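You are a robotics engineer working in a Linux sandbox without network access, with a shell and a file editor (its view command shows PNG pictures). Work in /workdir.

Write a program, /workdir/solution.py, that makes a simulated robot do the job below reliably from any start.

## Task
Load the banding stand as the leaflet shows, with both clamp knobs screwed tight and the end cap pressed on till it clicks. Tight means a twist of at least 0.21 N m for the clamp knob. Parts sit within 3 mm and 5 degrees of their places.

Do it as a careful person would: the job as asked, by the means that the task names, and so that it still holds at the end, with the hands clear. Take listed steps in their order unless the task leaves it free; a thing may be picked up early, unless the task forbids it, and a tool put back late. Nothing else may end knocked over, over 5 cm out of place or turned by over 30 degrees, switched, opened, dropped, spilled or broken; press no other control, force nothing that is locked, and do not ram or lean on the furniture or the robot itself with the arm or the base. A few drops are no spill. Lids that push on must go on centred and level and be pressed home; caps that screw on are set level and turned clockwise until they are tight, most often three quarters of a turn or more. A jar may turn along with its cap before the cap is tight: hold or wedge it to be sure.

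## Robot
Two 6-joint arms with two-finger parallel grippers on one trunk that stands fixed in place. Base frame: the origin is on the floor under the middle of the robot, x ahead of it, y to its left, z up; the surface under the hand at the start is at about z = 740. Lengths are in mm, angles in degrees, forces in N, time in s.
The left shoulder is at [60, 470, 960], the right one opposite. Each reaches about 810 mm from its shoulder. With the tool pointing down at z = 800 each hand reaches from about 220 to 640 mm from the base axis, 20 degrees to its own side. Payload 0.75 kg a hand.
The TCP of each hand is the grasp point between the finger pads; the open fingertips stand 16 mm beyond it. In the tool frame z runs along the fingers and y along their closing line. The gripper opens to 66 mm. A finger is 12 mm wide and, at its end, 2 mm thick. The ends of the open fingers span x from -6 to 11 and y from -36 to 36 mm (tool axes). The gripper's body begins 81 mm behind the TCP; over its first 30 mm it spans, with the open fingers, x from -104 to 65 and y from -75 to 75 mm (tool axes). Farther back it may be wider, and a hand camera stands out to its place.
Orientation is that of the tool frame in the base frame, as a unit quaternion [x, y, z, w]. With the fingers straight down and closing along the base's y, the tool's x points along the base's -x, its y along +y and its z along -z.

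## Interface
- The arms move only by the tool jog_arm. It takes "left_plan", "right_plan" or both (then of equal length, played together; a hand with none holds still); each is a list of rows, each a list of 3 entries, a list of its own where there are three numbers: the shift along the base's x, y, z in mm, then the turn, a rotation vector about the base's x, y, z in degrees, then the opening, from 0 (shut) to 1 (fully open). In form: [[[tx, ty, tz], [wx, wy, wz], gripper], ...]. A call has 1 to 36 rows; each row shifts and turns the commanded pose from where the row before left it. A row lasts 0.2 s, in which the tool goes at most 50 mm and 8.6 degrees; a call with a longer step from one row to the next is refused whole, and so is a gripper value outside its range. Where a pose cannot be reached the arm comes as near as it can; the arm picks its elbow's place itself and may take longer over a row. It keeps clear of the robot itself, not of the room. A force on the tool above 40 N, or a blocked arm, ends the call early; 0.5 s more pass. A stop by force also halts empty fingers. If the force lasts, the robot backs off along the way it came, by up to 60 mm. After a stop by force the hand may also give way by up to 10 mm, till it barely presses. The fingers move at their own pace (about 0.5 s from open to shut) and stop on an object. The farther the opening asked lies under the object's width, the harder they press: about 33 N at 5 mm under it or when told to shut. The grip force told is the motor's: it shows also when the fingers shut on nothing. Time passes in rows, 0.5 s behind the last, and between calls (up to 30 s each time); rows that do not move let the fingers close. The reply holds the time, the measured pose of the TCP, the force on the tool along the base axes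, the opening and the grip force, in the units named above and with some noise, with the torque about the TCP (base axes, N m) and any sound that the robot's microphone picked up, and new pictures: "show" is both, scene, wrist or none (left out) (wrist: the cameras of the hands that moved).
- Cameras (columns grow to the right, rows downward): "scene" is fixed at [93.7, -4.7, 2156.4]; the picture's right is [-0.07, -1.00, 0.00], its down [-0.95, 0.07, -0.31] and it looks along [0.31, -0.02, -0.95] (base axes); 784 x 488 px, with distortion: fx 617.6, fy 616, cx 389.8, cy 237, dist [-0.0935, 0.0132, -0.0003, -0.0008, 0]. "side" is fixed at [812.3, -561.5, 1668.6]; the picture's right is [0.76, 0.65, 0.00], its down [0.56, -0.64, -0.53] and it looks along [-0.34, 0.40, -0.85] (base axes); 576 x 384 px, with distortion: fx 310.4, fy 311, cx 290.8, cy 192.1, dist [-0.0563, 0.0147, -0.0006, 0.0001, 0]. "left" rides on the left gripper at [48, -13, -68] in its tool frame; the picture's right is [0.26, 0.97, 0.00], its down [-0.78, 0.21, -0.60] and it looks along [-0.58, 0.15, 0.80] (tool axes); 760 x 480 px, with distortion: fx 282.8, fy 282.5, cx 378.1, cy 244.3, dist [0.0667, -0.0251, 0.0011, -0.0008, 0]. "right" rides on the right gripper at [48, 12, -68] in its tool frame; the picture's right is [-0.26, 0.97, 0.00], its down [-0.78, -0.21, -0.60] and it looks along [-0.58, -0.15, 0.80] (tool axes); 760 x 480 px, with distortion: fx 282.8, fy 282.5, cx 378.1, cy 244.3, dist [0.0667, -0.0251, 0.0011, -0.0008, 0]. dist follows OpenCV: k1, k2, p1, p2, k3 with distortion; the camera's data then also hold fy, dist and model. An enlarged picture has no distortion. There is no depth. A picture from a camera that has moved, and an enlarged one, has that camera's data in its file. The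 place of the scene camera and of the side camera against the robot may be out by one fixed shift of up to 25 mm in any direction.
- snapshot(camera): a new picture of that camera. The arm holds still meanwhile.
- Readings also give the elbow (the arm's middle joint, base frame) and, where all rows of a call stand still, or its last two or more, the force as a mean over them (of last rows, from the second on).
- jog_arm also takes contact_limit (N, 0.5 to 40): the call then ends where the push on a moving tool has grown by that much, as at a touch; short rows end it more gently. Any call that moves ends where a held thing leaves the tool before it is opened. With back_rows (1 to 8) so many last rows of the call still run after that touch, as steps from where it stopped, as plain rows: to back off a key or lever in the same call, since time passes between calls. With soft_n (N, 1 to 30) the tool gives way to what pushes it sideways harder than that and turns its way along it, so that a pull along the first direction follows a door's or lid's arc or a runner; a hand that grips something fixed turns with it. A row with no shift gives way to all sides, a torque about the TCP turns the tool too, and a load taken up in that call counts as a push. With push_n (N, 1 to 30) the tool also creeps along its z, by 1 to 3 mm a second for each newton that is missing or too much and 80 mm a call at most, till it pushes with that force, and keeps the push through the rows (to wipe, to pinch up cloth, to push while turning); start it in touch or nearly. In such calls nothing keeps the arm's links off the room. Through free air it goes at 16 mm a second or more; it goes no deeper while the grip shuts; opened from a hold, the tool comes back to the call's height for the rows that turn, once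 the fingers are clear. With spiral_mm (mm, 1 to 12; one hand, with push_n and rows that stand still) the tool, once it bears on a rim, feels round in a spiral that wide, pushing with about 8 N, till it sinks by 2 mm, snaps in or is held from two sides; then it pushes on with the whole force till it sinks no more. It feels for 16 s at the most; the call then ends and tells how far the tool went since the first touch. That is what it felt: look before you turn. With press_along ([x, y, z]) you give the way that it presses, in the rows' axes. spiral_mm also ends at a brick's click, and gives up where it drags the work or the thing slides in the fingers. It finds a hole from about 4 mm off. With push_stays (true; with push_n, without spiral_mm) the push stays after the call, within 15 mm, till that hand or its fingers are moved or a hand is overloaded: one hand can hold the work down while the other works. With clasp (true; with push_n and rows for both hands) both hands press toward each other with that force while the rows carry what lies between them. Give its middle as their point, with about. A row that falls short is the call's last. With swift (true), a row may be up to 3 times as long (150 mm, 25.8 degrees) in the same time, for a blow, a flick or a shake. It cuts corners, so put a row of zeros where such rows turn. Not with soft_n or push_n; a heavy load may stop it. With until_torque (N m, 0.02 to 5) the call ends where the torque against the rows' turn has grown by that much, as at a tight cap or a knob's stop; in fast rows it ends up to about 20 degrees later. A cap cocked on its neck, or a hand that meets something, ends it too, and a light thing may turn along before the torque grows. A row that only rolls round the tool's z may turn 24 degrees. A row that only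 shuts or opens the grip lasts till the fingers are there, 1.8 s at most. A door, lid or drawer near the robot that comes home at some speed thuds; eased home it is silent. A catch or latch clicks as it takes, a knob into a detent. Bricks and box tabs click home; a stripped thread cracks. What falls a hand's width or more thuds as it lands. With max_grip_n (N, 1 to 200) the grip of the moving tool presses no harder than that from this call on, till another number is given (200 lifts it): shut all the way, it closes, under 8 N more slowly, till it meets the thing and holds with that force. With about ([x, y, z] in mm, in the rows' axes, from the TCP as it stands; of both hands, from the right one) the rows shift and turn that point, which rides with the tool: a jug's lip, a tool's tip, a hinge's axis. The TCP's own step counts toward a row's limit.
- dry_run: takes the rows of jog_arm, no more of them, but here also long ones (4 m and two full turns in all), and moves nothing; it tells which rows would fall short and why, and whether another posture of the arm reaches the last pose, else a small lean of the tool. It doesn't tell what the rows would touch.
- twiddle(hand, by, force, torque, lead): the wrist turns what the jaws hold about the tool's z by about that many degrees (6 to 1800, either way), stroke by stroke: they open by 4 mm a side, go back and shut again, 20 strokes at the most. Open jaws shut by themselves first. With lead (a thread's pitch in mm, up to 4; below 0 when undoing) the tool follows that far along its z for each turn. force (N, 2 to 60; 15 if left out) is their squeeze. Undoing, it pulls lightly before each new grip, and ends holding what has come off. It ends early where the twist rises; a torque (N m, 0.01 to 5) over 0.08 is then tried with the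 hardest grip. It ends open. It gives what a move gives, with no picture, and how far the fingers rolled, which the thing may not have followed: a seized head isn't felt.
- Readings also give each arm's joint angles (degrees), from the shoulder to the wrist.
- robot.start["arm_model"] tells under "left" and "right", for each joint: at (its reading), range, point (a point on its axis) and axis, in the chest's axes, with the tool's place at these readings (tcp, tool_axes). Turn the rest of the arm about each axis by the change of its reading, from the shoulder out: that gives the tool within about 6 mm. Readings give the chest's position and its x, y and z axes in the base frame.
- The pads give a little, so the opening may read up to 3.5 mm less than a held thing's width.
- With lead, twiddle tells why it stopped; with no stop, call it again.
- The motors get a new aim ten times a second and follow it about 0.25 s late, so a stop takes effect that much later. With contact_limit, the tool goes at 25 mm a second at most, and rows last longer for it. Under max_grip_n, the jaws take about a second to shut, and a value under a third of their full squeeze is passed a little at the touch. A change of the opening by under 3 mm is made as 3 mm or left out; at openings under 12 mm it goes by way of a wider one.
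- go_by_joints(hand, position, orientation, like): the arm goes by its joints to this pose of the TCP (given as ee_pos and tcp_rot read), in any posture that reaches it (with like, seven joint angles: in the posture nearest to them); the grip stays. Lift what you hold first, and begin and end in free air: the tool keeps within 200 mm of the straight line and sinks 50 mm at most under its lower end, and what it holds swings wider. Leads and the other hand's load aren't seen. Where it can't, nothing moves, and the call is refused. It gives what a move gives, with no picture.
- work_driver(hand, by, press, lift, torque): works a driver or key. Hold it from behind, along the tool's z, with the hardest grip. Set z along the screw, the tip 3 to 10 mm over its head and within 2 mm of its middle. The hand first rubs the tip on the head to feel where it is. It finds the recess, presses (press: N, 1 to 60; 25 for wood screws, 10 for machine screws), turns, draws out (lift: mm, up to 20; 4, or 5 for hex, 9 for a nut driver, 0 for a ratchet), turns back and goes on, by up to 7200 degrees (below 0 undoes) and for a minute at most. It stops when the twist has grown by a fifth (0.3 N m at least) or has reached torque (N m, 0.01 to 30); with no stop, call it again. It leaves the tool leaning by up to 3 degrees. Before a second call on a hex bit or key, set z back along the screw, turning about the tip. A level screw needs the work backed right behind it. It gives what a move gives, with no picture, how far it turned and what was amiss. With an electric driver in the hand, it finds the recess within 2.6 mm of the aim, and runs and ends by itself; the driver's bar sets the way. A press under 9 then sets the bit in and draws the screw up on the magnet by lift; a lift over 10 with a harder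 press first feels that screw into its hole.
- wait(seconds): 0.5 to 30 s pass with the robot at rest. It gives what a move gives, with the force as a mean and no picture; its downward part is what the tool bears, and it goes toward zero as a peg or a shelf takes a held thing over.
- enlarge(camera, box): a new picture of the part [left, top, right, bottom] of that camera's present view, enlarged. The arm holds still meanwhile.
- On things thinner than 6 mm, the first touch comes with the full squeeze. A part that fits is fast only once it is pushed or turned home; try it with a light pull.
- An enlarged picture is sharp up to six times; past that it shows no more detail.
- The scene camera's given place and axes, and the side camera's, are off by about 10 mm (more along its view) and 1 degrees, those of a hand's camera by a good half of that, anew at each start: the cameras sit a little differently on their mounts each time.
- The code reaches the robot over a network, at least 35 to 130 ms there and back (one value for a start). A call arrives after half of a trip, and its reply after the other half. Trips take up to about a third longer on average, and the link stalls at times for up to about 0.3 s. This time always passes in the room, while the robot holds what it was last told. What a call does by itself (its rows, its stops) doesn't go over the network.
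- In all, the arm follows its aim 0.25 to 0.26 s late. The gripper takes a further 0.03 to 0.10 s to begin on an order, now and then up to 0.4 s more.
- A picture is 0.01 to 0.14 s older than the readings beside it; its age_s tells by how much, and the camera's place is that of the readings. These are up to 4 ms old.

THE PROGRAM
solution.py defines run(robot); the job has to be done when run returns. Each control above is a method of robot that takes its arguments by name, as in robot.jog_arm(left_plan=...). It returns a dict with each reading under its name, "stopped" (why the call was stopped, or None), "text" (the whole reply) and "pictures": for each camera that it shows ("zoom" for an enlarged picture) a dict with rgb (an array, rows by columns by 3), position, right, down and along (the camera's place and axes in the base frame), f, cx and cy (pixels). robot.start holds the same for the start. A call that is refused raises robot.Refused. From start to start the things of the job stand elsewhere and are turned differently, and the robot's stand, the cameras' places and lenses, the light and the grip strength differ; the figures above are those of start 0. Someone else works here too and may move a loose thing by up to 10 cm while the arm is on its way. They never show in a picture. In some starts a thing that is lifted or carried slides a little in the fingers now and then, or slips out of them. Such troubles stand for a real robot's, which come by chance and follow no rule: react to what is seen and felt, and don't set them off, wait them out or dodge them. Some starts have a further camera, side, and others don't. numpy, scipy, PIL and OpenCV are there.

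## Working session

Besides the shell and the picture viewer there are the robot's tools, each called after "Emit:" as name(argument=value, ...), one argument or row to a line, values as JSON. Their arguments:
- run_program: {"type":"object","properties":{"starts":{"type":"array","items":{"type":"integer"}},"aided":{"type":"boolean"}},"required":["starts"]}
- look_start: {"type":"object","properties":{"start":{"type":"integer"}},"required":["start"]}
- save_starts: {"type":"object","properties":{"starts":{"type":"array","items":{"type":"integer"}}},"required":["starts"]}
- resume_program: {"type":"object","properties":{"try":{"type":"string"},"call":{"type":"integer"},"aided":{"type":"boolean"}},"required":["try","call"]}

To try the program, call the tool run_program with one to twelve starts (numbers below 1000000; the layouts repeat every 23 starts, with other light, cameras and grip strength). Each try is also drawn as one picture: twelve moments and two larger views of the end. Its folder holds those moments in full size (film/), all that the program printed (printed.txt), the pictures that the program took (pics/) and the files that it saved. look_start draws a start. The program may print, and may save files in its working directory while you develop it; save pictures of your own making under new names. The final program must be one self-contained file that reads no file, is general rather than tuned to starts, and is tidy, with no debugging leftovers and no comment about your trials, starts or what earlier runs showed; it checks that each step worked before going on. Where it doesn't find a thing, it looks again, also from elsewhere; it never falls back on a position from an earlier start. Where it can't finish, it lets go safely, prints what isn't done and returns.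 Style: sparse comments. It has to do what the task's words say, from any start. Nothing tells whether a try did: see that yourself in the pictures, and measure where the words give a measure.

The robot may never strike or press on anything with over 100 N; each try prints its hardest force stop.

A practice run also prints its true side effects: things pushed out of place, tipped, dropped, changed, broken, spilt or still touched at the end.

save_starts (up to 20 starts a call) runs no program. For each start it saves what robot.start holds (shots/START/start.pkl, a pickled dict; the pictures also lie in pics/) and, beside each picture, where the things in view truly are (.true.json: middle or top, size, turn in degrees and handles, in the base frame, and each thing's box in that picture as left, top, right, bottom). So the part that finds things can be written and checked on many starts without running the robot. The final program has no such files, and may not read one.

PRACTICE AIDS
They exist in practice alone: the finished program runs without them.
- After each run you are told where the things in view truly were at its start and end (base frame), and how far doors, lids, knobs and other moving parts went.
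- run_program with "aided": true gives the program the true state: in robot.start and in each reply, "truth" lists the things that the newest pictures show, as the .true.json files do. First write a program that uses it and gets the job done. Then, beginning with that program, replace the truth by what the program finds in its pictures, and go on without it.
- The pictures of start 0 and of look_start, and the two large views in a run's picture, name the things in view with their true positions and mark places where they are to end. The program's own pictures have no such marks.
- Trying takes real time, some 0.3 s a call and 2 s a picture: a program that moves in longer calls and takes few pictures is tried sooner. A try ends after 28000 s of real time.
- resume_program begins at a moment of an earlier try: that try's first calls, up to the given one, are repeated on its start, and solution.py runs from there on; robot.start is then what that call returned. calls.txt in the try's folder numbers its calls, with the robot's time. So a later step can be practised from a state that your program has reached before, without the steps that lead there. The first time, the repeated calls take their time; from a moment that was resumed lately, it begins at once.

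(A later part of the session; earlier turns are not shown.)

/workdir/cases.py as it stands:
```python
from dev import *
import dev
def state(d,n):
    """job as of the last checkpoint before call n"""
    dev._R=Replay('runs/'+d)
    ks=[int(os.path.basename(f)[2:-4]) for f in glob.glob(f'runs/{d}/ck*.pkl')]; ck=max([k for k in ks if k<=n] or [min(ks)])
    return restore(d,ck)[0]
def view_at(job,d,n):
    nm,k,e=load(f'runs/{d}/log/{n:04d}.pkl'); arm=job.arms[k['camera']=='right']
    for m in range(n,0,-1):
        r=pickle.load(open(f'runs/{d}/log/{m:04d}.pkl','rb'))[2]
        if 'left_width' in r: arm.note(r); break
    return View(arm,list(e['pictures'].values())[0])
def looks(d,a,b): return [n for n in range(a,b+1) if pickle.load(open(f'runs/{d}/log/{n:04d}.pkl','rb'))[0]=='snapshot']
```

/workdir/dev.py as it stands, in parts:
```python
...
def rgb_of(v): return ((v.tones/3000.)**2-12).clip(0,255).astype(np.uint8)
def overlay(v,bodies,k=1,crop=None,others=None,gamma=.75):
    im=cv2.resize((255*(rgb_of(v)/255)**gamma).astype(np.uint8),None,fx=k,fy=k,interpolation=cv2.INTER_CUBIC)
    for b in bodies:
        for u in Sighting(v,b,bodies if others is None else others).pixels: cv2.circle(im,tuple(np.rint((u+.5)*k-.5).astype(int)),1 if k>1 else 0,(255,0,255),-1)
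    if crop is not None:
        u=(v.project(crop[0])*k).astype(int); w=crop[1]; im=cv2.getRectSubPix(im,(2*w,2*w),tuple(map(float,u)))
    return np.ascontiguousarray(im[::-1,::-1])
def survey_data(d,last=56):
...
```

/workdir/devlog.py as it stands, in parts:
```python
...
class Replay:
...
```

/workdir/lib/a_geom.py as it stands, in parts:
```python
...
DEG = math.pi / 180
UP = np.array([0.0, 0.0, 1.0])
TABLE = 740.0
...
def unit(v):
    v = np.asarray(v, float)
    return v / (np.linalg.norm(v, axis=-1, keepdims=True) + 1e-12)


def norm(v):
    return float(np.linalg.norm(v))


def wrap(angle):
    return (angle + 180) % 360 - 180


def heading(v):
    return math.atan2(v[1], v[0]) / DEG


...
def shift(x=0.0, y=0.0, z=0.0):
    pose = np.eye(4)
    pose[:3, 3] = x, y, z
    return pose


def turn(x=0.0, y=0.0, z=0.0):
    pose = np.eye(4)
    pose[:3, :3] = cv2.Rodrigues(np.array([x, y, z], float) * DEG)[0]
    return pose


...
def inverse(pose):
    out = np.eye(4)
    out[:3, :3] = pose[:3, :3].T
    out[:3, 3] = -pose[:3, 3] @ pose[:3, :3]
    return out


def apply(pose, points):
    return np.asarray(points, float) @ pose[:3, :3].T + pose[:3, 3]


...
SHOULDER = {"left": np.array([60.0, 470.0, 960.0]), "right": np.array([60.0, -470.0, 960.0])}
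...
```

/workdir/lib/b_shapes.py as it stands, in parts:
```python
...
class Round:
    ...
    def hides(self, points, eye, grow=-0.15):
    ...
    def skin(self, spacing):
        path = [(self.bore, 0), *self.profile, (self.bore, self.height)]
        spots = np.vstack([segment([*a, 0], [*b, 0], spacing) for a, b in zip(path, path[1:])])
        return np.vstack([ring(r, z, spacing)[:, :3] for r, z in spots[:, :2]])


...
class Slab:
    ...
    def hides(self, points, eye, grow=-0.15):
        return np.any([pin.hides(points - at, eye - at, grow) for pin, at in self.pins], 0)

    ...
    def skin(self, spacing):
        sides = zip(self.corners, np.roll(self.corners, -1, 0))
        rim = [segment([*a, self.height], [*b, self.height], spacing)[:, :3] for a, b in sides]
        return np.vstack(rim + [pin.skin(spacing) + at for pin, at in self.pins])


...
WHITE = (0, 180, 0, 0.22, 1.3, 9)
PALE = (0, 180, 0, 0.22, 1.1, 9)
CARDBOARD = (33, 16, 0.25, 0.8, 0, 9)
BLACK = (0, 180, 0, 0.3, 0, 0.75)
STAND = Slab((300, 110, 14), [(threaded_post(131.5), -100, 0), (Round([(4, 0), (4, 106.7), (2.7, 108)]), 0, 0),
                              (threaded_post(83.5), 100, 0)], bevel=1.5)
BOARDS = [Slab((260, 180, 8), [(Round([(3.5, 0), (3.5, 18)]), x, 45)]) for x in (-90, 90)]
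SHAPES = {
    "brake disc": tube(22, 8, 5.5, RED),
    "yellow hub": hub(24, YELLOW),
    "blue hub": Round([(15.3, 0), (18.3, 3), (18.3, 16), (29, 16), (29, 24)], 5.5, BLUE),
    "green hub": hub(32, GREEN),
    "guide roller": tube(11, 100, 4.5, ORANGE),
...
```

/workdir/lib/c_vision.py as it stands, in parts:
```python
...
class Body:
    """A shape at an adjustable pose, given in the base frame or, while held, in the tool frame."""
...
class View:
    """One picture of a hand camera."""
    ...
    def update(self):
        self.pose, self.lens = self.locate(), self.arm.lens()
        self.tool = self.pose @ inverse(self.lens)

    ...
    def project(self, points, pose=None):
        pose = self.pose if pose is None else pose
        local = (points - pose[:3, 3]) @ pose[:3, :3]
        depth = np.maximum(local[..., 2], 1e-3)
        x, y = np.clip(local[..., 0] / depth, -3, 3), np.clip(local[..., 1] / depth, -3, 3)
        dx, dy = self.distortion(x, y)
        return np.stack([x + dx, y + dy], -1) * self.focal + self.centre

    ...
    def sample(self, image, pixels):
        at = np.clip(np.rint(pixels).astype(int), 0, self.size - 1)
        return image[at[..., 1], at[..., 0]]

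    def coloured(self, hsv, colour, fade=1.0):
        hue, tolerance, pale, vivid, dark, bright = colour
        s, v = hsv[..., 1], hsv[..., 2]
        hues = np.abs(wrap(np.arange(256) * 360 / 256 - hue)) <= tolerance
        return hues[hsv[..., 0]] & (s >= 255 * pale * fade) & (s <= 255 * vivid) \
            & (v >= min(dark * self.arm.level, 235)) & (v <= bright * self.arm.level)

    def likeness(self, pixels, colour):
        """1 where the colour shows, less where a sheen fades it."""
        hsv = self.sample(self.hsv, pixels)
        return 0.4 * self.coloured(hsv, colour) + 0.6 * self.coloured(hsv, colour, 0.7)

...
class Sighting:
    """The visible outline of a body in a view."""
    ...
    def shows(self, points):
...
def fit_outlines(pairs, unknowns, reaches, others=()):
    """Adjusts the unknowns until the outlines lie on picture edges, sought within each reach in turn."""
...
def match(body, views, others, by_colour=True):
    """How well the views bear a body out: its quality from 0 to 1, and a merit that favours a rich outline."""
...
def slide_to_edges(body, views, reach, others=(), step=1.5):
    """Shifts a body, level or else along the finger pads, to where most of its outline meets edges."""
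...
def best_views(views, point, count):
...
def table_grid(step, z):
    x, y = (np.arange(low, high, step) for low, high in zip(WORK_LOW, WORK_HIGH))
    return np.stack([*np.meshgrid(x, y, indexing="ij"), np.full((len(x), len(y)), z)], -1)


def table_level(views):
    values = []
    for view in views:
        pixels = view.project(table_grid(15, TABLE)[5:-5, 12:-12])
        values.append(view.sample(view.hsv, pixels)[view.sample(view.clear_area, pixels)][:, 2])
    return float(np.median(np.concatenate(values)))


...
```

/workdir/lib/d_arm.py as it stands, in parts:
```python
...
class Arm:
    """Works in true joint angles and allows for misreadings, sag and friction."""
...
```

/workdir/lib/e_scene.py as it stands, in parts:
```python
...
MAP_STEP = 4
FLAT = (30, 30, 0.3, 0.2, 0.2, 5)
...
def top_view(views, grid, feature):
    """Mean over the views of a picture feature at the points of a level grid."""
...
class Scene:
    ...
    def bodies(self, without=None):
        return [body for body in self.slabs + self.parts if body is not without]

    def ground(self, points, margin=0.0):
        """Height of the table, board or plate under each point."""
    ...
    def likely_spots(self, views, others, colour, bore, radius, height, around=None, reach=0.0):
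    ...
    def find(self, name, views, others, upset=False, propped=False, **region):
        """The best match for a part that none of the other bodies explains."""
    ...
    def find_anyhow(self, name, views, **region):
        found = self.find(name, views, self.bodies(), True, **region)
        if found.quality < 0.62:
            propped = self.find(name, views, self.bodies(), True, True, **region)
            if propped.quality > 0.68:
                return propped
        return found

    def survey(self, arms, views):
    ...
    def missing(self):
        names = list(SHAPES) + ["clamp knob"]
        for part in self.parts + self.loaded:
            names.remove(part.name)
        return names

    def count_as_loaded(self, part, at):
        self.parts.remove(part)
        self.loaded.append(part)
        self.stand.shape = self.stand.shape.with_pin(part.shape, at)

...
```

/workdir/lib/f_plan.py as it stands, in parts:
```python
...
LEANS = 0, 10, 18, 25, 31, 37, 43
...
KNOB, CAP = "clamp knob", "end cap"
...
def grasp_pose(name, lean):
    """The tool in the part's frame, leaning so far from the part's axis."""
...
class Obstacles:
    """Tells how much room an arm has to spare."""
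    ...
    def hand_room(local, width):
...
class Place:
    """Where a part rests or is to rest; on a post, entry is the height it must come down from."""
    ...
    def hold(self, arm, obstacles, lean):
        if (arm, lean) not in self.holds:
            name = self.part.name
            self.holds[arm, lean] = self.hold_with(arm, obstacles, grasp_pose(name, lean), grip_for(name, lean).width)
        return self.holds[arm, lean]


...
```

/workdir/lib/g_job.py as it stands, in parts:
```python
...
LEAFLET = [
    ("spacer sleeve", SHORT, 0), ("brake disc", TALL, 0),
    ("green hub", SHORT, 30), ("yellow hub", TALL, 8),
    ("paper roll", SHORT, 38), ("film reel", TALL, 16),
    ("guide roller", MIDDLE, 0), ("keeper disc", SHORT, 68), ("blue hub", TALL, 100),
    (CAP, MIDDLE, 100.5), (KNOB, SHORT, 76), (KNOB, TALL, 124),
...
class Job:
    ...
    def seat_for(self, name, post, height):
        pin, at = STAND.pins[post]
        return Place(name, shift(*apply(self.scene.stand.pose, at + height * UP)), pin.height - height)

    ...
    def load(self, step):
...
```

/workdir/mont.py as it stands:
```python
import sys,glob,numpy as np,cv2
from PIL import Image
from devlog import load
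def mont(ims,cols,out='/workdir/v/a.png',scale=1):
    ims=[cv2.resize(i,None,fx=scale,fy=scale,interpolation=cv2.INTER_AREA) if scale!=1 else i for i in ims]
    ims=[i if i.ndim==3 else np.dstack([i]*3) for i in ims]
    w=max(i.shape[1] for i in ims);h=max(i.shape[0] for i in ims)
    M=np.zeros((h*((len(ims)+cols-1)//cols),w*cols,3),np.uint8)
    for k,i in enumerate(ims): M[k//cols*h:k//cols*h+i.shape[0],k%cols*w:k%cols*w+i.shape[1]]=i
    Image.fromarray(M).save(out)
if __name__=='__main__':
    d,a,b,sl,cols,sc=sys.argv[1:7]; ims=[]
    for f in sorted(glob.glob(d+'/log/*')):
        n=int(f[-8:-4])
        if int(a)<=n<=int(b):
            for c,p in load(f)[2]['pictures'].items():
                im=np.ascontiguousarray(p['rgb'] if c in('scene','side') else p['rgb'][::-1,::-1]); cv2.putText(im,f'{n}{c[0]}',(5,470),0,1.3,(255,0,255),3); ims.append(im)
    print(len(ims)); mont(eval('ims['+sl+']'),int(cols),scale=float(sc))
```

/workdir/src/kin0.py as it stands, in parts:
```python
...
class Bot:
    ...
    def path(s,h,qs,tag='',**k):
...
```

```bash
cd /workdir && cat dev.py && nproc && grep -l "plan_transfer\|turning_arc" t*.py && cat t13.py t14.py | cut -c1-220
```

```text
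import glob,json,time,sys,os
os.environ['OMP_NUM_THREADS']=os.environ['OPENBLAS_NUM_THREADS']='1'
for _f in sorted(glob.glob('/workdir/lib/*.py')): exec(compile(open(_f).read(),_f,'exec'))
from devlog import *
exec(open("/workdir/devtail.py").read())
from mont import mont
cv2.setNumThreads(1)
np.set_printoptions(precision=2,suppress=True,linewidth=200)
def rgb_of(v): return ((v.tones/3000.)**2-12).clip(0,255).astype(np.uint8)
def overlay(v,bodies,k=1,crop=None,others=None,gamma=.75):
    im=cv2.resize((255*(rgb_of(v)/255)**gamma).astype(np.uint8),None,fx=k,fy=k,interpolation=cv2.INTER_CUBIC)
    for b in bodies:
        for u in Sighting(v,b,bodies if others is None else others).pixels: cv2.circle(im,tuple(np.rint((u+.5)*k-.5).astype(int)),1 if k>1 else 0,(255,0,255),-1)
    if crop is not None:
        u=(v.project(crop[0])*k).astype(int); w=crop[1]; im=cv2.getRectSubPix(im,(2*w,2*w),tuple(map(float,u)))
    return np.ascontiguousarray(im[::-1,::-1])
def survey_data(d,last=56):
    R=Replay(d); arms={h:Arm(R,h) for h in SHOULDER}; views=[]; T={}
    for n in range(3,last):
        nm,k,r=load(f'{d}/log/{n:04d}.pkl')
        if 'left_ee_pos' in r:
            for a in arms.values(): a.note(r)
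        for t in r.get('truth',[]): T[t['name'],tuple(np.round(np.array(t['centre'])/20))]=t
        for c,p in r['pictures'].items():
            if c in arms: views.append(View(arms[c],p))
    return list(arms.values()),views,list(T.values())
def err(b,T):
    name=b.name or ('stand base' if b.shape is STAND else 'hub board')
    t=min((t for t in T if all(w in t['name'] for w in name.split())),key=lambda t:norm(t['centre'][:2]-b.middle[:2]))
    return b.middle-t['centre'],(b.tilt-t['tilt'] if b.name else wrap(heading(b.pose[:3,0])-t['yaw']))
2
t21.py
t6.py
import sys,glob,pickle,numpy as np,re
def ent(d,n): return pickle.load(open(f'runs/{d}/log/{n:04d}.pkl','rb'))
for dd in sorted(sum([glob.glob(f'runs/{a}*') for a in sys.argv[1:]],[])):
    d=dd[5:]; print('##',d)
    for l in open(dd+'/out.txt'):
        if 'knob_offset' in l:
            n=int(l.split()[0]); T=ent(d,n)[2].get('truth',[])
            st=[t for t in T if 'stand' in t['name']]; ks=[t for t in T if 'knob' in t['name'] and t['centre'][2]>830]
            s=''
            if st:
                c=np.array(st[0]['centre']); y=np.radians(st[0]['yaw'])
                posts=[c[:2]+sg*100*np.array([np.cos(y),np.sin(y)]) for sg in (1,-1)]
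                hubs=[np.array(t['centre'][:2]) for t in T if t['name'] in ('keeper disc','blue hub','green hub','paper band roll','bundling film reel')]
                for k in ks:
                    kc=np.array(k['centre']); 
                    if kc[2] in (837,885): continue
                    near=[h for h in hubs if np.linalg.norm(h-kc[:2])<30]
                    s+=f" true off {np.round(kc[:2]-np.mean(near,0),1) if near else None} z{kc[2]:.0f} tilt {k.get('tilt')} stand {c[:2]} {st[0]['yaw']}"
            print(re.sub(r'\s+',' ',l.strip().replace('knob_offset','')),s)
from cases import *
import re
def ent(d,n): return pickle.load(open(f'runs/{d}/log/{n:04d}.pkl','rb'))
rows=[]
for dd in sorted(glob.glob('runs/021*')+glob.glob('runs/019*')):
    d=dd[5:]; L=[l.split() for l in open(dd+'/out.txt') if l.split() and l.split()[0].isdigit()]
    n0=None
    # joint histories
    N=max(int(l[0]) for l in L); E={n:ent(d,n)[2] for n in range(1,N+1) if os.path.exists(f'runs/{d}/log/{n:04d}.pkl')}
    for l in L:
        n=int(l[0])
        if l[1:3]==['confirm','tip']: n0=n-2; job=state(d,n); 
        if l[1]=='lower': n0=None
        if l[1]=='home' and n0:
            side='left' if 'left_plan' in ent(d,n)[1] else 'right'; arm=job.arms[side=='right']
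            if 'truth' not in E[n0]: continue
            arm.note(E[n0]); T0=arm.tool; q0=arm.q; arm.note(E[n]); T1=arm.tool; q1=arm.q
            f=lambda e,T:min((t for t in e['truth'] if 'stand' not in t['name']),key=lambda t:norm(np.array(t['centre'])-T[:3,3]),default=None)
            a,b=f(E[n0],T0),f(E[n],T1)
            if not a or not b or a['name']!=b['name'] or norm(np.array(b['centre'])-T1[:3,3])>70: continue
            p=apply(inverse(T0),np.array(a['centre'])); err=np.array(b['centre'])-apply(T1,p)
            rad=unit((T1[:3,3]-SHOULDER[side])*[1,1,0]); tan=np.cross(UP,rad); tx=unit(T1[:3,0]*[1,1,0])
            rows.append((d,n,a['name'],side,err@rad,err@tan,err[2],err@tx,err@np.cross(UP,tx),q0,q1,n0))
pickle.dump(rows,open('x/rows.pkl','wb'))
A=np.array([r[4:9] for r in rows]); print(len(A),A.mean(0),A.std(0))
for r in rows:
    if 'knob' in r[2] and r[0] in('021_start10','021_start9','021_start4','021_start6'): print(r[0][9:],r[1],r[3],np.round(r[4:9],1),np.round(r[10]))
```

```bash
cd /workdir && cat t6.py | cut -c1-240; cat > syn.py <<'EOF'
from cases import *
import dev; dev.log=lambda *a:None
def synth(stand,parts=(),boards=(),upto=0):
    job=state('022_start29',60); sc=job.scene=Scene()
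    sc.stand=Body(STAND,shift(stand[0],stand[1],TABLE)@turn(z=stand[2]))
    sc.slabs=[Body(BOARDS[0],shift(x,y,TABLE)@turn(z=a)) for x,y,a in boards]+[sc.stand]
    sc.parts=[Body(SHAPES[n],shift(x,y,float(sc.ground([x,y,0]))),FLAT,n) for n,x,y in parts]
    sc.cluttered=np.zeros(table_grid(MAP_STEP,TABLE).shape[:2],np.float32)
    for n,post,h in LEAFLET[:upto]:
        p=Body(SHAPES[n],np.eye(4),FLAT,n); sc.parts.append(p); sc.count_as_loaded(p,STAND.pins[post][1]+h*UP)
    return job
if __name__=='__main__':
    job=synth((464,-149,-10),[('keeper disc',467,-323),('blue hub',518,202),(KNOB,607,192),(KNOB,439,-403),(CAP,588,-511)],[(563,197,-96),(493,-439,-96)],7)
    sc=job.scene; part=sc.parts[0]; ob=Obstacles(sc,part); seat=job.seat_for(*LEAFLET[7]); st=Place(part.name,part.pose)
    print('leaflet',ob.leaflet)
    for lean in LEANS+(49,55):
        print(lean,round(Obstacles.hand_room(apply(inverse(grasp_pose(part.name, lean)), part.shape.skin(4.0)),65),1),[[(h:=p.hold(a,ob,lean)) and round(h.cost,1) for p in (st,seat)] for a in job.arms])
EOF
python syn.py
```

```text
from dev import *
for d in sys.argv[1:]:
    arms,views,T=survey_data(d); S=Scene(); S.survey(arms,views); print(d,S.missing(),len(S.free_spots(None)))
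    J=Job.__new__(Job); J.scene=S; J.arms=arms; t0=time.time()
    for name,post,height in LEAFLET:
        pin,at=STAND.pins[post]; P=[p for p in S.parts if p.name==name]
        if not P: continue
        part=min(P,key=lambda p:p.middle[1])
        for k in range(4):
            seat=Place(name,shift(*apply(S.stand.pose,at+height*UP)),pin.height-height)
            try: st=plan_transfer(S,arms,part,seat)
            except Trouble as e: print('FAIL',e,part.middle,part.tilt); break
            if st.goal is seat: break
            part.place(st.goal.part.pose)
        J.count_as_loaded(part,post,seat)
    print('time',time.time()-t0)
leaflet 652.0
0 2.1 [[None, None], [np.float64(0.3), np.float64(6.3)]]
10 2.0 [[None, None], [np.float64(0.1), np.float64(1.1)]]
18 2.0 [[None, None], [np.float64(0.3), np.float64(1.0)]]
25 2.1 [[None, None], [np.float64(0.9), np.float64(1.2)]]
31 2.1 [[None, None], [np.float64(1.5), np.float64(1.3)]]
37 2.1 [[None, None], [np.float64(1.9), np.float64(1.9)]]
43 2.1 [[None, None], [np.float64(2.9), np.float64(2.6)]]
49 2.1 [[None, None], [np.float64(3.8), np.float64(3.2)]]
55 2.0 [[None, None], [np.float64(5.9), np.float64(4.0)]]
```

```bash
cd /workdir && ls runs/028_start14/pics | grep png | tr '\n' ' ' | cut -c1-2500; cat runs/028_start14/pics/007_left.json; cat devlog.py | head -50
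```

```text
000_left.png 000_right.png 000_scene.png 000_side.png 001_left.png 002_right.png 007_left.png 010_left.png 012_left.png 015_left.png 017_left.png 020_left.png 022_left.png 025_left.png 027_left.png 030_left.png 032_left.png 035_left.png 037_left.png 041_right.png 044_right.png 046_right.png 049_right.png 051_right.png 054_right.png 056_right.png 059_right.png 061_right.png 064_right.png 066_right.png 069_right.png 071_right.png 076_left.png 080_right.png 082_right.png 087_right.png 089_right.png 090_zoom.png 105_right.png 109_left.png 111_left.png 116_left.png 119_left.png 120_zoom.png 138_left.png 140_left.png 143_left.png 146_left.png 148_left.png 150_left.png 152_left.png 155_left.png 157_left.png 159_left.png 164_left.png 166_left.png 175_right.png 177_right.png 184_right.png 186_right.png 187_zoom.png 198_right.png 200_right.png 202_right.png 207_right.png 209_right.png 210_zoom.png 224_right.png 227_right.png 229_right.png 234_right.png 236_right.png 237_zoom.png 248_right.png 252_left.png 254_left.png 258_left.png 260_left.png 261_zoom.png 276_left.png 278_left.png 280_left.png 285_left.png 287_left.png 295_right.png 298_right.png 302_right.png 304_right.png 305_zoom.png 322_right.png 325_left.png 327_left.png 329_left.png 331_left.png 334_left.png 336_left.png 338_left.png 340_left.png 342_left.png 344_left.png 346_left.png 348_left.png 350_left.png 354_right.png 356_right.png 358_right.png 360_right.png 362_right.png 364_right.png 366_right.png 368_right.png 370_right.png 373_right.png 375_right.png 377_right.png 379_right.png 382_left.png 384_left.png 386_left.png 389_left.png 391_left.png 393_left.png 395_left.png 397_left.png 399_left.png 401_left.png 403_left.png 405_left.png 407_left.png 411_right.png 413_right.png 415_right.png 417_right.png 419_right.png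 421_right.png 423_right.png 425_right.png 427_right.png 429_right.png 432_right.png 434_right.png 436_right.png 
{"position": [271.9, 317.3, 1156.6], "right": [-0.2566, 0.9658, -0.0385], "down": [0.6565, 0.2034, 0.7264], "along": [0.7094, 0.1611, -0.6862], "f": 282.8, "cx": 378.1, "cy": 244.3, "fy": 282.5, "dist": [0.0667, -0.0251, 0.0011, -0.0008, 0], "model": "radial", "age_s": 0.019}import os, pickle, time, cv2, numpy as np
class Rec:
    def __init__(s, robot, first=0):
        s._r=robot; s.start=robot.start; s.Refused=robot.Refused; s.n=first; os.makedirs('log',exist_ok=True); s.truth={}
        s._save('start',{},robot.start)
    def _save(s,name,k,r):
        e=dict(r); e['pictures']={c:{**p,'rgb':cv2.imencode('.png',p['rgb'],[cv2.IMWRITE_PNG_COMPRESSION,1])[1]} for c,p in r.get('pictures',{}).items()}
        pickle.dump((name,k,e),open(f'log/{s.n:04d}.pkl','wb')); s.last=r
    def __getattr__(s,name):
        if name.startswith('_'): raise AttributeError(name)
        def f(**k):
            r=getattr(s._r,name)(**k); s.n+=1; s._save(name,k,r); return r
        return f
def load(path):
    name,k,e=pickle.load(open(path,'rb'))
    for p in e['pictures'].values(): p['rgb']=cv2.imdecode(p['rgb'],cv2.IMREAD_COLOR)
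    return name,k,e
class End(BaseException): pass
class Replay:
    class Refused(Exception): pass
    def __init__(s,d,n=0):
        s.d=d; s.n=n; s.start=s.last=load(f'{d}/log/{n:04d}.pkl')[2]
    def __getattr__(s,name):
        if name.startswith('_'): raise AttributeError(name)
        def f(**k):
            s.n+=1; p=f'{s.d}/log/{s.n:04d}.pkl'
            if not os.path.exists(p): raise End('end of log')
            nm,k0,e=load(p)
            if nm!=name or k0.get('show')!=k.get('show'): raise End(f'diverged at {s.n}: {nm} vs {name}')
            s.last=e; return e
        return f
```

```bash
cd /workdir && cat > fp.py <<'EOF'
from syn import *
def pic(f):
    p=json.load(open(f[:-4]+'.json')); p['rgb']=cv2.imread(f)[...,::-1]; return p
def final_survey(d):
    fs=sorted(glob.glob(f'runs/{d}/pics/*.png')); fs=[f for f in fs if '/000_' not in f]
    arms=[]
    for side,f in zip(SHOULDER,fs):
        R=Replay('runs/022_start29'); R.n=int(side=='right'); a=Arm(R,side); arms.append(a)
    views=[]
    for i,f in enumerate(fs[2:28]):
        a=arms[i//13]; a.width=(66,0,66,25)[i%13%4]; views.append(View(a,pic(f)))
    return arms,views,fs[28:]
if __name__=='__main__':
    arms,views,fs=final_survey(sys.argv[1]); S=Scene(); S.survey(arms,views); print(S.missing())
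    for b in S.bodies(): print(b.name,b.middle,round(b.tilt,1),round(heading(b.pose[:3,0])),round(match(b,best_views(views,b.middle,5),S.bodies(b)).quality,2))
    k=next(p for p in S.parts if 'keeper' in p.name)
    ims=[overlay(v,[k]+S.slabs,3,(k.middle,200)) for v in best_views(views,k.middle,6)]
    cv2.imwrite('v/k14.png',np.vstack([np.hstack(ims[:3]),np.hstack(ims[3:])])[...,::-1])
EOF
python fp.py 028_start14
```

```text
['keeper disc']
 [563.28 203.43 747.73] 0.0 -96 0.93
 [ 499.44 -434.26  747.88] 0.1 -96 0.84
 [ 467.36 -143.59  754.22] 0.0 -9 0.74
brake disc [468.03 303.82 749.08] 12.6 0 0.88
yellow hub [ 404.41 -529.63  760.44] 0.9 0 0.71
blue hub [518.64 208.26 759.96] 0.0 0 0.87
green hub [549.12 290.58 764.14] 0.1 0 0.79
guide roller [599.08 109.33 798.52] 0.1 0 0.79
film reel [688.28 323.37 794.4 ] 10.0 0 0.75
paper roll [ 514.06 -461.14  762.47] 0.1 0 0.81
clamp knob [ 444.74 -398.56  755.45] 0.0 0 0.8
end cap [ 595.05 -506.08  747.45] 0.0 0 0.69
spacer sleeve [ 609.57 -394.95  755.05] 0.0 0 0.65
clamp knob [608.4  199.19 755.4 ] 0.0 0 0.73Traceback (most recent call last):
  File "/workdir/fp.py", line 16, in <module>
    k=next(p for p in S.parts if 'keeper' in p.name)
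StopIteration
```

```bash
cd /workdir && cat > t23.py <<'EOF'
from fp import *
arms,views,fs=final_survey('028_start14'); S=Scene(); S.survey(arms,views)
k=Body(SHAPES['keeper disc'],shift(472,-318,748),FLAT,'keeper disc'); near=best_views(views,k.middle,6)
slide_to_edges(k,near,9); fit_outlines([(v,k) for v in near],[k.change],[2.5,1.5,1,.7],S.bodies())
print(k.middle,match(k,near,S.bodies())[1:],match(k,near,S.bodies(),False)[1:],[a.level for a in arms])
for v in near: print(v.arm.side,v.sample(v.hsv,v.project(k.middle+[15,0,4])),rgb_of(v)[tuple(v.project(k.middle+[15,0,4]).astype(int)[::-1])])
print([s for s in S.likely_spots(views,S.bodies(),WHITE,5.5,29,8)])
g=S.find('keeper disc',views,S.bodies(),True); print(g.body.middle,g.body.tilt,g[1:])
arms[0].width=66; v=View(arms[0],pic(fs[0])); f=S.find_anyhow('keeper disc',[v],around=g.body.middle,reach=40); print(f.body.middle,f.body.tilt,f[1:])
ims=[overlay(v,[k],3,(k.middle,190),gamma=1) for v in near[:2]]
cv2.imwrite('v/k14.png',np.vstack([np.hstack(ims),overlay(v,[f.body],gamma=1)])[...,::-1])
EOF
python t23.py
```

```text
[ 471.82 -318.57  752.34] (np.float64(0.7848415216603563), np.float64(7.091293621276156)) (np.float64(0.7848415216603563), np.float64(7.091293621276156)) [106.0, 125.0]
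right [ 43   3 254] [253 254 250]
right [ 47  11 255] [252 253 242]
right [  0   1 255] [253 253 253]
right [  0   0 254] [253 253 253]
right [ 85   1 255] [254 254 254]
right [  0   0 254] [254 254 253]
[array([746.,  12., 751.]), array([ 694., -352.,  751.]), array([ 550., -540.,  751.]), array([ 466., -532.,  751.])]
[745.02  17.05 743.96] 0.020584357045680242 (np.float64(0.23847389349332512), np.float64(2.262208937947143))
[748.14   3.74 744.02] 0.02306122698083776 (np.float64(0.22430203337769347), np.float64(2.000885478984006))
```

View /workdir/v/k14.png

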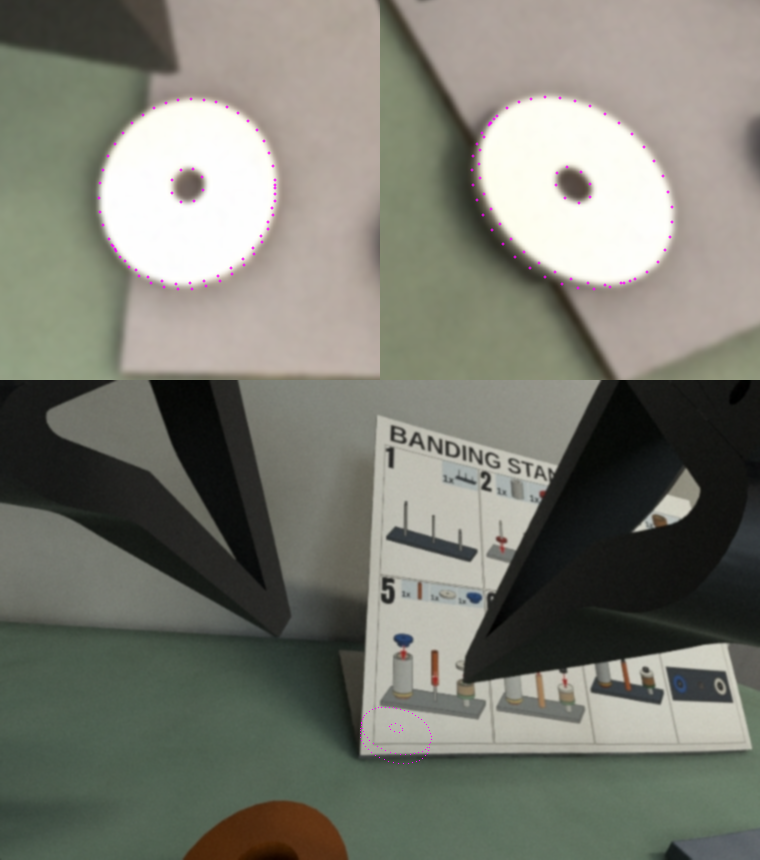

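Emit:
save_starts(
  starts=[12,13,14],
)

```text
shots/12: start.pkl, pics/000_scene.true.json, pics/000_right.true.json, pics/000_left.true.json, pics/000_side.true.json
shots/13: start.pkl, pics/000_scene.true.json, pics/000_right.true.json, pics/000_left.true.json, pics/000_side.true.json
shots/14: start.pkl, pics/000_scene.true.json, pics/000_right.true.json, pics/000_left.true.json, pics/000_side.true.json
```

```bash
cd /workdir && python - <<'EOF'
s=open('fp.py').read()
s=s.replace("R=Replay('runs/022_start29'); R.n=int(side=='right'); a=Arm(R,side); arms.append(a)",
"R=type('R',(),dict(start=pickle.load(open(f'shots/{d.split(\"start\")[1]}/start.pkl','rb')),snapshot=lambda s,camera:{'pictures':{camera:pic(f)}}))(); arms.append(Arm(R,side))")
open('fp.py','w').write(s)
EOF
python t23.py; cat t2.py; ls runs | wc -l; for d in runs/*; do [ -f $d/log/0050.pkl ] && [ -f $d/log/0002.pkl ] && echo -n "$(basename $d) "; done; df -h . | tail -1
```

```text
[ 472.16 -318.7   752.3 ] (np.float64(0.7774389455879928), np.float64(7.025038262301645)) (np.float64(0.7774389455879928), np.float64(7.025038262301645)) [106.0, 125.0]
right [ 43   3 254] [253 254 250]
right [ 47  11 255] [252 253 242]
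right [  0   1 255] [253 253 253]
right [  0   0 254] [253 253 253]
right [ 85   1 255] [254 254 254]
right [  0   0 254] [254 254 253]
[array([746.,  12., 751.]), array([ 550., -540.,  751.]), array([ 694., -352.,  751.]), array([ 466., -532.,  751.])]
[745.66  18.14 743.98] 0.02100054001954181 (np.float64(0.2284510118723297), np.float64(2.1796859815215877))
[738.59  -5.9  774.71] 32.06022438379137 (np.float64(0.713874564670451), np.float64(6.049032693184655))
from dev import *
import dev; dev.log=lambda *a:None
for d in sorted(sum([glob.glob(f'runs/{a}*') for a in sys.argv[1:]],[])):
    t0=time.time(); arms,views,T=survey_data(d); S=Scene(); S.survey(arms,views)
    P=np.array([b.middle for b in S.bodies()]); Q=P-np.array([err(b,T)[0] for b in S.bodies()])
    f=lambda x:shift(x[0],x[1])@turn(z=x[2]); r=least_squares(lambda x:(apply(f(x),Q)-P)[:,:2].ravel(),np.zeros(3),loss='soft_l1',f_scale=.5)
    for t in T: t['centre']=apply(f(r.x),t['centre'])
    qs=sorted((round(match(b,best_views(views,b.middle,5),S.bodies(b)).quality,2),b.name) for b in S.parts)
    print(d[5:],S.missing(),' '.join(f'{n} {q}' for q,n in qs[:2]))
    for b in S.bodies():
        e,a=err(b,T)
        if norm(e[:2])>2.2 or abs(a)>3.5 or (b.name and abs(e[2])>2): print('   BAD',b.name,e,round(a,1))
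65
008_start0 009_start1 009_start10 009_start2 009_start3 009_start4 009_start5 009_start6 009_start8 009_start9 010_start4 013_start4 018_start1 018_start2 018_start4 019_start0 019_start1 019_start2 019_start3 019_start5 019_start6 019_start7 019_start8 021_start1 021_start10 021_start11 021_start4 021_start6 021_start8 021_start9 022_start23 022_start25 022_start26 022_start28 022_start29 022_start30 022_start32 022_start33 023_start24 023_start27 023_start31 023_start34 023_start46 023_start48 /dev/vda        252G  8.7G   73G  11% /
```

```bash
cd /workdir && ls shots | tr '\n' ' '; mkdir -p sv && cat > t24.py <<'EOF'
# cache calibrated surveys
from fp import *
def get(d):
    if os.path.exists(f'runs/{d}/log'): arms,views,T=survey_data('runs/'+d)
    else: arms,views,_=final_survey(d); T=None
    return arms,views,T
def cached(d):
    arms,views,T=get(d); f=f'sv/{d}.pkl'; S=Scene()
    if not os.path.exists(f):
        S.survey(arms,views)
        if d=='028_start14' and S.missing(): S.parts.append(Body(SHAPES['keeper disc'],shift(472.2,-318.7,748.3),FLAT,'keeper disc'))
        pickle.dump(([[u.x for u in a.errors+[a.eye]]+[a.level] for a in arms],[v.slack.x for v in views],[((BOARDS+[STAND]).index(b.shape),b.pose) for b in S.slabs],[(p.name,p.pose) for p in S.parts]),open(f,'wb'))
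    A,V,B,P=pickle.load(open(f,'rb'))
    for a,xs in zip(arms,A):
        for u,x in zip(a.errors+[a.eye],xs): u.x=x
        a.level=xs[-1]
    for v,x in zip(views,V): v.slack.x=x; v.update()
    S.slabs=[Body((BOARDS+[STAND])[i],p) for i,p in B]; S.stand=S.slabs[-1]; S.parts=[Body(SHAPES[n],p,FLAT,n) for n,p in P]
    return arms,views,S
def allruns():
    out={}
    for d in sorted(os.listdir('runs')):
        if d>='019' and (os.path.exists(f'runs/{d}/log/0002.pkl') or not os.path.exists(f'runs/{d}/log')): out.setdefault(d.split('start')[1],d)
    return list(out.values())
def mine(L): 
    return L[int(sys.argv[1])::2] if sys.argv[1] in '01' else [d for d in L if any(a in d for a in sys.argv[1:])]
if __name__=='__main__':
  for d in mine(allruns()):
    arms,views,S=cached(d); out=[]; rows=[]
    for i,p in enumerate(S.parts):
        sh=p.shape; near=best_views(views,p.middle,5); others=S.slabs+S.parts[:i]
        sign=(sh.colour,sh.bore,sh.radius,min(sh.height,40 if sh.colour else 20)) if p.name!='film reel' else (CARDBOARD,0,22,100)
        top=p.middle if p.name!='film reel' else apply(p.pose,[0,0,100])
        rank=next((k for k,s in enumerate(S.likely_spots(views,others,*sign)) if norm((s-top)[:2])<25),99)
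        q,q0=match(p,near,S.bodies(p)).quality,match(p,near,S.bodies(p),False).quality
        if rank>0 or q<.62 or q<q0-.02: out.append(f'{p.name.split()[-1]}:r{rank},{q:.2f}/{q0:.2f}')
        for v in near:
            s=Sighting(v,p,S.bodies(p)); sk=sh.skin(sh.extent/4); pts=apply(p.pose,sk[~sh.hides(sk,apply(inverse(p.pose),v.pose[:3,3]))]); px=v.project(pts[s.shows(pts)])
            if len(px)>10: h=v.sample(v.hsv,px).astype(float); rows.append((p.name,np.median(wrap(h[:,0]*360/256-(sh.colour or [0])[0])),np.median(h[:,1])/255,np.median(h[:,2])/v.arm.level))
    pickle.dump(rows,open(f'sv/{d}.col','wb'))
    print(d,[int(a.level) for a in arms],S.missing(),*out,flush=True)
EOF
(python t24.py 0 > x/o0.txt 2>&1 &  python t24.py 1 > x/o1.txt 2>&1; wait); cat x/o0.txt x/o1.txt | sort
```

```text
0 1 10 11 12 13 14 2 3 4 5 6 7 8 9 019_start0 [114, 108] [] knob:r1,0.86/0.86 cap:r1,0.85/0.85 sleeve:r1,0.48/0.48
019_start1 [112, 96] [] knob:r1,0.79/0.79
019_start2 [118, 152] [] reel:r0,0.82/0.84 knob:r1,0.86/0.86 cap:r1,0.88/0.88 sleeve:r1,0.62/0.62
019_start3 [113, 125] [] knob:r5,0.80/0.80
019_start5 [162, 156] [] reel:r0,0.66/0.76
019_start6 [111, 113] []
019_start7 [107, 111] []
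019_start8 [117, 115] ['clamp knob'] reel:r0,0.82/0.85 sleeve:r0,0.49/0.49
021_start10 [132, 138] [] knob:r1,0.83/0.83 sleeve:r0,0.51/0.51
021_start11 [107, 130] [] knob:r1,0.86/0.86
021_start4 [121, 112] [] knob:r1,0.86/0.86
021_start9 [121, 112] ['spacer sleeve']
022_start23 [92, 99] [] reel:r0,0.77/0.87 cap:r1,0.89/0.89 sleeve:r0,0.61/0.61
022_start25 [134, 129] [] knob:r1,0.83/0.83 sleeve:r2,0.61/0.61
022_start26 [136, 123] []
022_start28 [97, 113] [] knob:r2,0.85/0.85
022_start29 [130, 137] [] knob:r1,0.79/0.79
022_start30 [123, 127] []
022_start32 [124, 112] [] sleeve:r0,0.47/0.47
022_start33 [143, 134] ['spacer sleeve'] knob:r1,0.83/0.83
023_start24 [124, 118] [] reel:r1,0.80/0.80 sleeve:r0,0.62/0.62
023_start27 [98, 105] []
023_start31 [110, 120] ['spacer sleeve', 'clamp knob'] cap:r1,0.82/0.82
023_start34 [108, 101] [] knob:r1,0.78/0.78 roll:r0,0.56/0.56
023_start46 [115, 104] [] knob:r1,0.88/0.88 sleeve:r0,0.53/0.53
023_start48 [136, 140] [] knob:r1,0.82/0.82 cap:r2,0.82/0.82 sleeve:r5,0.60/0.60
028_start12 [83, 114] [] knob:r1,0.86/0.86 cap:r3,0.76/0.76
028_start13 [114, 114] []
028_start14 [106, 125] [] reel:r1,0.75/0.75 knob:r1,0.79/0.79 cap:r2,0.69/0.69 disc:r99,0.79/0.79
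```

```bash
cd /workdir && cat > t25.py <<'EOF'
from dev import *
R={}
for f in glob.glob('sv/*.col'):
    D={}
    for n,*x in pickle.load(open(f,'rb')): D.setdefault(n,[]).append(x)
    for n,x in D.items(): R.setdefault(n,[]).append(np.median(x,0))
for n,x in R.items():
    x=np.array(x); print(f'{n:14s}',SHAPES[n].colour,'dh',np.percentile(x[:,0],[0,50,100]).round(),'s',np.percentile(x[:,1],[0,10,50,90,100]),'v',np.percentile(x[:,2],[0,10,50,90,100]))
EOF
python t25.py
```

```text
brake disc     (0, 12, 0.5, 1, 0.45, 9) dh [1. 4. 6.] s [0.62 0.65 0.69 0.72 0.76] v [1.35 1.39 1.5  1.72 1.99]
yellow hub     (45, 9, 0.48, 1, 0.6, 9) dh [-4. -1.  7.] s [0.62 0.69 0.74 0.8  0.82] v [1.44 1.49 1.6  1.9  2.4 ]
blue hub       (216, 14, 0.45, 1, 0.45, 9) dh [-5.  2.  3.] s [0.47 0.5  0.57 0.64 0.65] v [1.12 1.2  1.28 1.39 1.51]
green hub      (133, 22, 0.45, 1, 0.3, 9) dh [-11.  -4.   6.] s [0.43 0.47 0.57 0.61 0.64] v [0.73 0.77 0.87 0.99 1.3 ]
guide roller   (24, 9, 0.62, 1, 0.5, 9) dh [-2.  1.  4.] s [0.62 0.67 0.75 0.8  0.82] v [1.07 1.18 1.48 1.8  2.19]
film reel      (0, 180, 0, 0.22, 1.1, 9) dh [-159.   37.   85.] s [0.03 0.05 0.09 0.13 0.15] v [1.05 1.11 1.27 1.73 2.13]
paper roll     (31, 10, 0.33, 0.62, 0.45, 9) dh [-1.  1.  8.] s [0.39 0.42 0.49 0.53 0.55] v [0.94 0.96 1.16 1.49 2.02]
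keeper disc    (0, 180, 0, 0.22, 1.3, 9) dh [-173.   34.   52.] s [0.   0.02 0.07 0.16 0.2 ] v [1.6  1.76 1.99 2.13 2.23]
clamp knob     (0, 180, 0, 0.3, 0, 0.75) dh [-146.   30.   55.] s [0.02 0.04 0.09 0.15 0.22] v [0.4  0.43 0.47 0.58 0.65]
end cap        (0, 180, 0, 0.3, 0, 0.75) dh [-165.   42.  108.] s [0.02 0.04 0.11 0.17 0.24] v [0.41 0.44 0.52 0.57 0.63]
spacer sleeve  None dh [-142.   47.  150.] s [0.02 0.03 0.11 0.18 0.2 ] v [0.69 0.76 0.95 1.04 1.08]
```

```bash
cd /workdir && cat > t26.py <<'EOF'
# candidate ranks under variants and synthetic light
from t24 import *
def relight(views,seed):
    rng=np.random.default_rng(seed); casts={}
    k=unit(rng.normal(size=2))*rng.uniform(.2,.5)/500; c=rng.uniform([400,-500],[650,500]); amp=rng.choice([-.35,.4])
    for v in views:
        if not hasattr(v,'rgb0'):
            v.rgb0=rgb_of(v)
            px=np.stack(np.meshgrid(np.linspace(0,759,38),np.linspace(0,479,24)),-1); d=np.dstack([(px-v.centre)/v.focal,np.ones(px.shape[:2])])@v.pose[:3,:3].T
            v.xy=(v.pose[:3,3]+d*((TABLE-v.pose[2,3])/np.minimum(d[...,2:],-.2)))[...,:2]
        rgb=v.rgb0
        if seed:
            cast=casts.setdefault(v.arm,np.exp(rng.normal(0,.05,3)+rng.normal(0,.12)))
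            g=np.exp((v.xy-[500,0])@k+amp/(1+np.exp(np.minimum((np.linalg.norm(v.xy-c,axis=-1)-220)/15,50))))
            rgb=(rgb*cv2.resize(g,(760,480))[...,None]*cast).clip(0,255).astype(np.uint8)
        v.hsv=cv2.cvtColor(rgb,cv2.COLOR_RGB2HSV_FULL)
    for a in {v.arm for v in views}: a.level=table_level([v for v in views if v.arm is a])
def col(v,hsv,colour,slack):
    hue,tol,pale,vivid,dark,bright=colour
    return v.coloured(hsv,(hue,tol*slack,pale/slack,vivid*slack,dark/slack**.5,bright*slack**.5))
def feat(colour,graded):
    def f(v,px):
        if graded==0: return v.likeness(px,colour)
        h=v.sample(v.hsv,px); l=.4*col(v,h,colour,1)+.6*col(v,h,colour,1.45)
        if graded==1: return l
        x=h[...,2]/v.arm.level
        if colour in(WHITE,PALE): return l*(x/2)**graded
        if colour==BLACK: return l*np.clip((1-x)/.55,0,1)**(graded-1)
        return l
    return f
out=np.hypot(*np.mgrid[-12:13,-12:13])*4; ang=np.arctan2(*np.mgrid[-12:13,-12:13])/DEG
def ranks(m,grid,bore,radius,others,top,mode):
    face,halo=(out<radius)&(out>bore-6),np.abs(out-radius-10)<7
    F=lambda k:cv2.filter2D(m,-1,k/k.sum())
    if mode==0: score=F(face)-.7*F(halo)
    elif mode==1: score=F(face)-F(halo)
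    else:
        sec=np.array([F(halo&(abs(wrap(ang-a))<=45)) for a in range(0,360,45)])
        score=F(face)-(.7,.9)[mode-2]*sec.max(0)
    for o in others: score[np.linalg.norm((grid-o.middle)[...,:2],axis=-1)<o.shape.radius+5]=0
    for k in range(12):
        if score.max()<=.005: break
        s=grid[np.unravel_index(score.argmax(),score.shape)]
        if any(norm((s-t)[:2])<9+radius/2 for t in top): return k
        score[np.linalg.norm(grid-s,axis=-1)<radius+8]=0
    return 12
if __name__=='__main__':
  res=[]
  for d in mine(allruns()):
    arms,views,S=cached(d)
    for seed in range(4):
        relight(views,seed and seed*1000+int(d.split('start')[1]))
        for i,p in enumerate(S.parts):
            sh=p.shape; colour,bore,radius,h=(sh.colour,sh.bore,sh.radius,min(sh.height,40 if sh.colour else 20)) if p.name!='film reel' else (CARDBOARD,0,22,100)
            top=[q.middle for q in S.parts[i:] if q.name==p.name] if p.name!='film reel' else [apply(p.pose,[0,0,100])]
            grid=table_grid(4,TABLE+3+h)
            for g in (range(4) if colour in(WHITE,BLACK) else (0,1) if colour else (0,)):
                m=top_view(views,grid,feat(colour,g) if colour else busyness)
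                for mode in range(4): res.append((d,seed,p.name,g,mode,ranks(m,grid,bore,radius,S.parts[:i],top,mode)))
    pickle.dump(res,open(f'x/r{sys.argv[1]}.pkl','wb'))
EOF
cat > t27.py <<'EOF'
import pickle,numpy as np
R=sum([pickle.load(open(f'x/r{i}.pkl','rb')) for i in '01'],[]); print(len({r[0] for r in R}))
for n in dict.fromkeys(r[2] for r in R):
    for g in sorted({r[3] for r in R if r[2]==n}):
        print(f'{n:14s}',g,*[(lambda x:f'| {x.mean():.2f} >3:{(x>3).sum():2d} >9:{(x>9).sum():2d}')(np.array([r[5] for r in R if r[2:5]==(n,g,m)])) for m in sorted({r[4] for r in R})])
EOF
(timeout 1500 python t26.py 0 > x/o0.txt 2>&1 &  timeout 1500 python t26.py 1 > x/o1.txt 2>&1; wait); tail -3 x/o0.txt x/o1.txt; python t27.py
```

```text
29
brake disc     0 | 0.00 >3: 0 >9: 0 | 0.00 >3: 0 >9: 0 | 0.00 >3: 0 >9: 0 | 0.00 >3: 0 >9: 0
brake disc     1 | 0.00 >3: 0 >9: 0 | 0.00 >3: 0 >9: 0 | 0.00 >3: 0 >9: 0 | 0.00 >3: 0 >9: 0
yellow hub     0 | 0.04 >3: 0 >9: 0 | 0.03 >3: 0 >9: 0 | 0.04 >3: 0 >9: 0 | 0.03 >3: 0 >9: 0
yellow hub     1 | 0.08 >3: 0 >9: 0 | 0.05 >3: 0 >9: 0 | 0.06 >3: 0 >9: 0 | 0.05 >3: 0 >9: 0
blue hub       0 | 0.00 >3: 0 >9: 0 | 0.00 >3: 0 >9: 0 | 0.00 >3: 0 >9: 0 | 0.00 >3: 0 >9: 0
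blue hub       1 | 0.00 >3: 0 >9: 0 | 0.00 >3: 0 >9: 0 | 0.00 >3: 0 >9: 0 | 0.00 >3: 0 >9: 0
green hub      0 | 0.00 >3: 0 >9: 0 | 0.00 >3: 0 >9: 0 | 0.00 >3: 0 >9: 0 | 0.00 >3: 0 >9: 0
green hub      1 | 0.00 >3: 0 >9: 0 | 0.00 >3: 0 >9: 0 | 0.00 >3: 0 >9: 0 | 0.00 >3: 0 >9: 0
guide roller   0 | 0.10 >3: 0 >9: 0 | 0.12 >3: 0 >9: 0 | 0.11 >3: 0 >9: 0 | 0.16 >3: 2 >9: 0
guide roller   1 | 0.12 >3: 1 >9: 0 | 0.18 >3: 4 >9: 0 | 0.15 >3: 1 >9: 0 | 0.16 >3: 2 >9: 0
film reel      0 | 0.32 >3: 1 >9: 0 | 0.08 >3: 1 >9: 0 | 0.03 >3: 0 >9: 0 | 0.03 >3: 0 >9: 0
film reel      1 | 0.02 >3: 0 >9: 0 | 0.01 >3: 0 >9: 0 | 0.00 >3: 0 >9: 0 | 0.01 >3: 0 >9: 0
paper roll     0 | 0.62 >3: 6 >9: 6 | 0.58 >3: 6 >9: 5 | 0.78 >3: 8 >9: 7 | 0.76 >3: 7 >9: 7
paper roll     1 | 0.54 >3: 6 >9: 4 | 0.40 >3: 4 >9: 3 | 0.53 >3: 5 >9: 5 | 0.50 >3: 6 >9: 3
keeper disc    0 | 1.22 >3:12 >9:11 | 1.27 >3:14 >9:10 | 1.34 >3:14 >9:12 | 1.46 >3:14 >9:13
keeper disc    1 | 1.78 >3:20 >9:13 | 2.05 >3:21 >9:17 | 1.61 >3:15 >9:14 | 1.77 >3:16 >9:14
keeper disc    2 | 0.84 >3:11 >9: 2 | 0.47 >3: 4 >9: 3 | 0.17 >3: 1 >9: 1 | 0.17 >3: 2 >9: 1
keeper disc    3 | 1.37 >3:18 >9: 3 | 0.70 >3: 8 >9: 2 | 0.38 >3: 4 >9: 1 | 0.14 >3: 1 >9: 1
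clamp knob     0 | 0.22 >3: 5 >9: 1 | 0.23 >3: 6 >9: 2 | 0.29 >3: 4 >9: 4 | 0.37 >3: 7 >9: 5
clamp knob     1 | 0.32 >3: 7 >9: 3 | 0.76 >3:16 >9: 8 | 0.42 >3: 7 >9: 6 | 0.75 >3:15 >9: 8
clamp knob     2 | 0.06 >3: 1 >9: 1 | 0.00 >3: 0 >9: 0 | 0.00 >3: 0 >9: 0 | 0.00 >3: 0 >9: 0
clamp knob     3 | 0.10 >3: 2 >9: 1 | 0.04 >3: 1 >9: 0 | 0.06 >3: 1 >9: 1 | 0.01 >3: 0 >9: 0
end cap        0 | 2.22 >3:24 >9:14 | 2.05 >3:19 >9:16 | 1.86 >3:19 >9:13 | 1.68 >3:18 >9:10
end cap        1 | 2.07 >3:22 >9:15 | 2.20 >3:21 >9:16 | 1.97 >3:21 >9:12 | 2.39 >3:27 >9:15
end cap        2 | 1.40 >3:12 >9: 7 | 0.98 >3:10 >9: 5 | 1.00 >3:11 >9: 4 | 0.91 >3:13 >9: 3
end cap        3 | 2.16 >3:18 >9:15 | 1.22 >3:13 >9: 6 | 1.37 >3:13 >9: 7 | 0.91 >3:12 >9: 2
spacer sleeve  0 | 2.73 >3:24 >9:20 | 3.38 >3:32 >9:20 | 3.12 >3:32 >9:20 | 3.46 >3:36 >9:20tail: option used in invalid context -- 3
```

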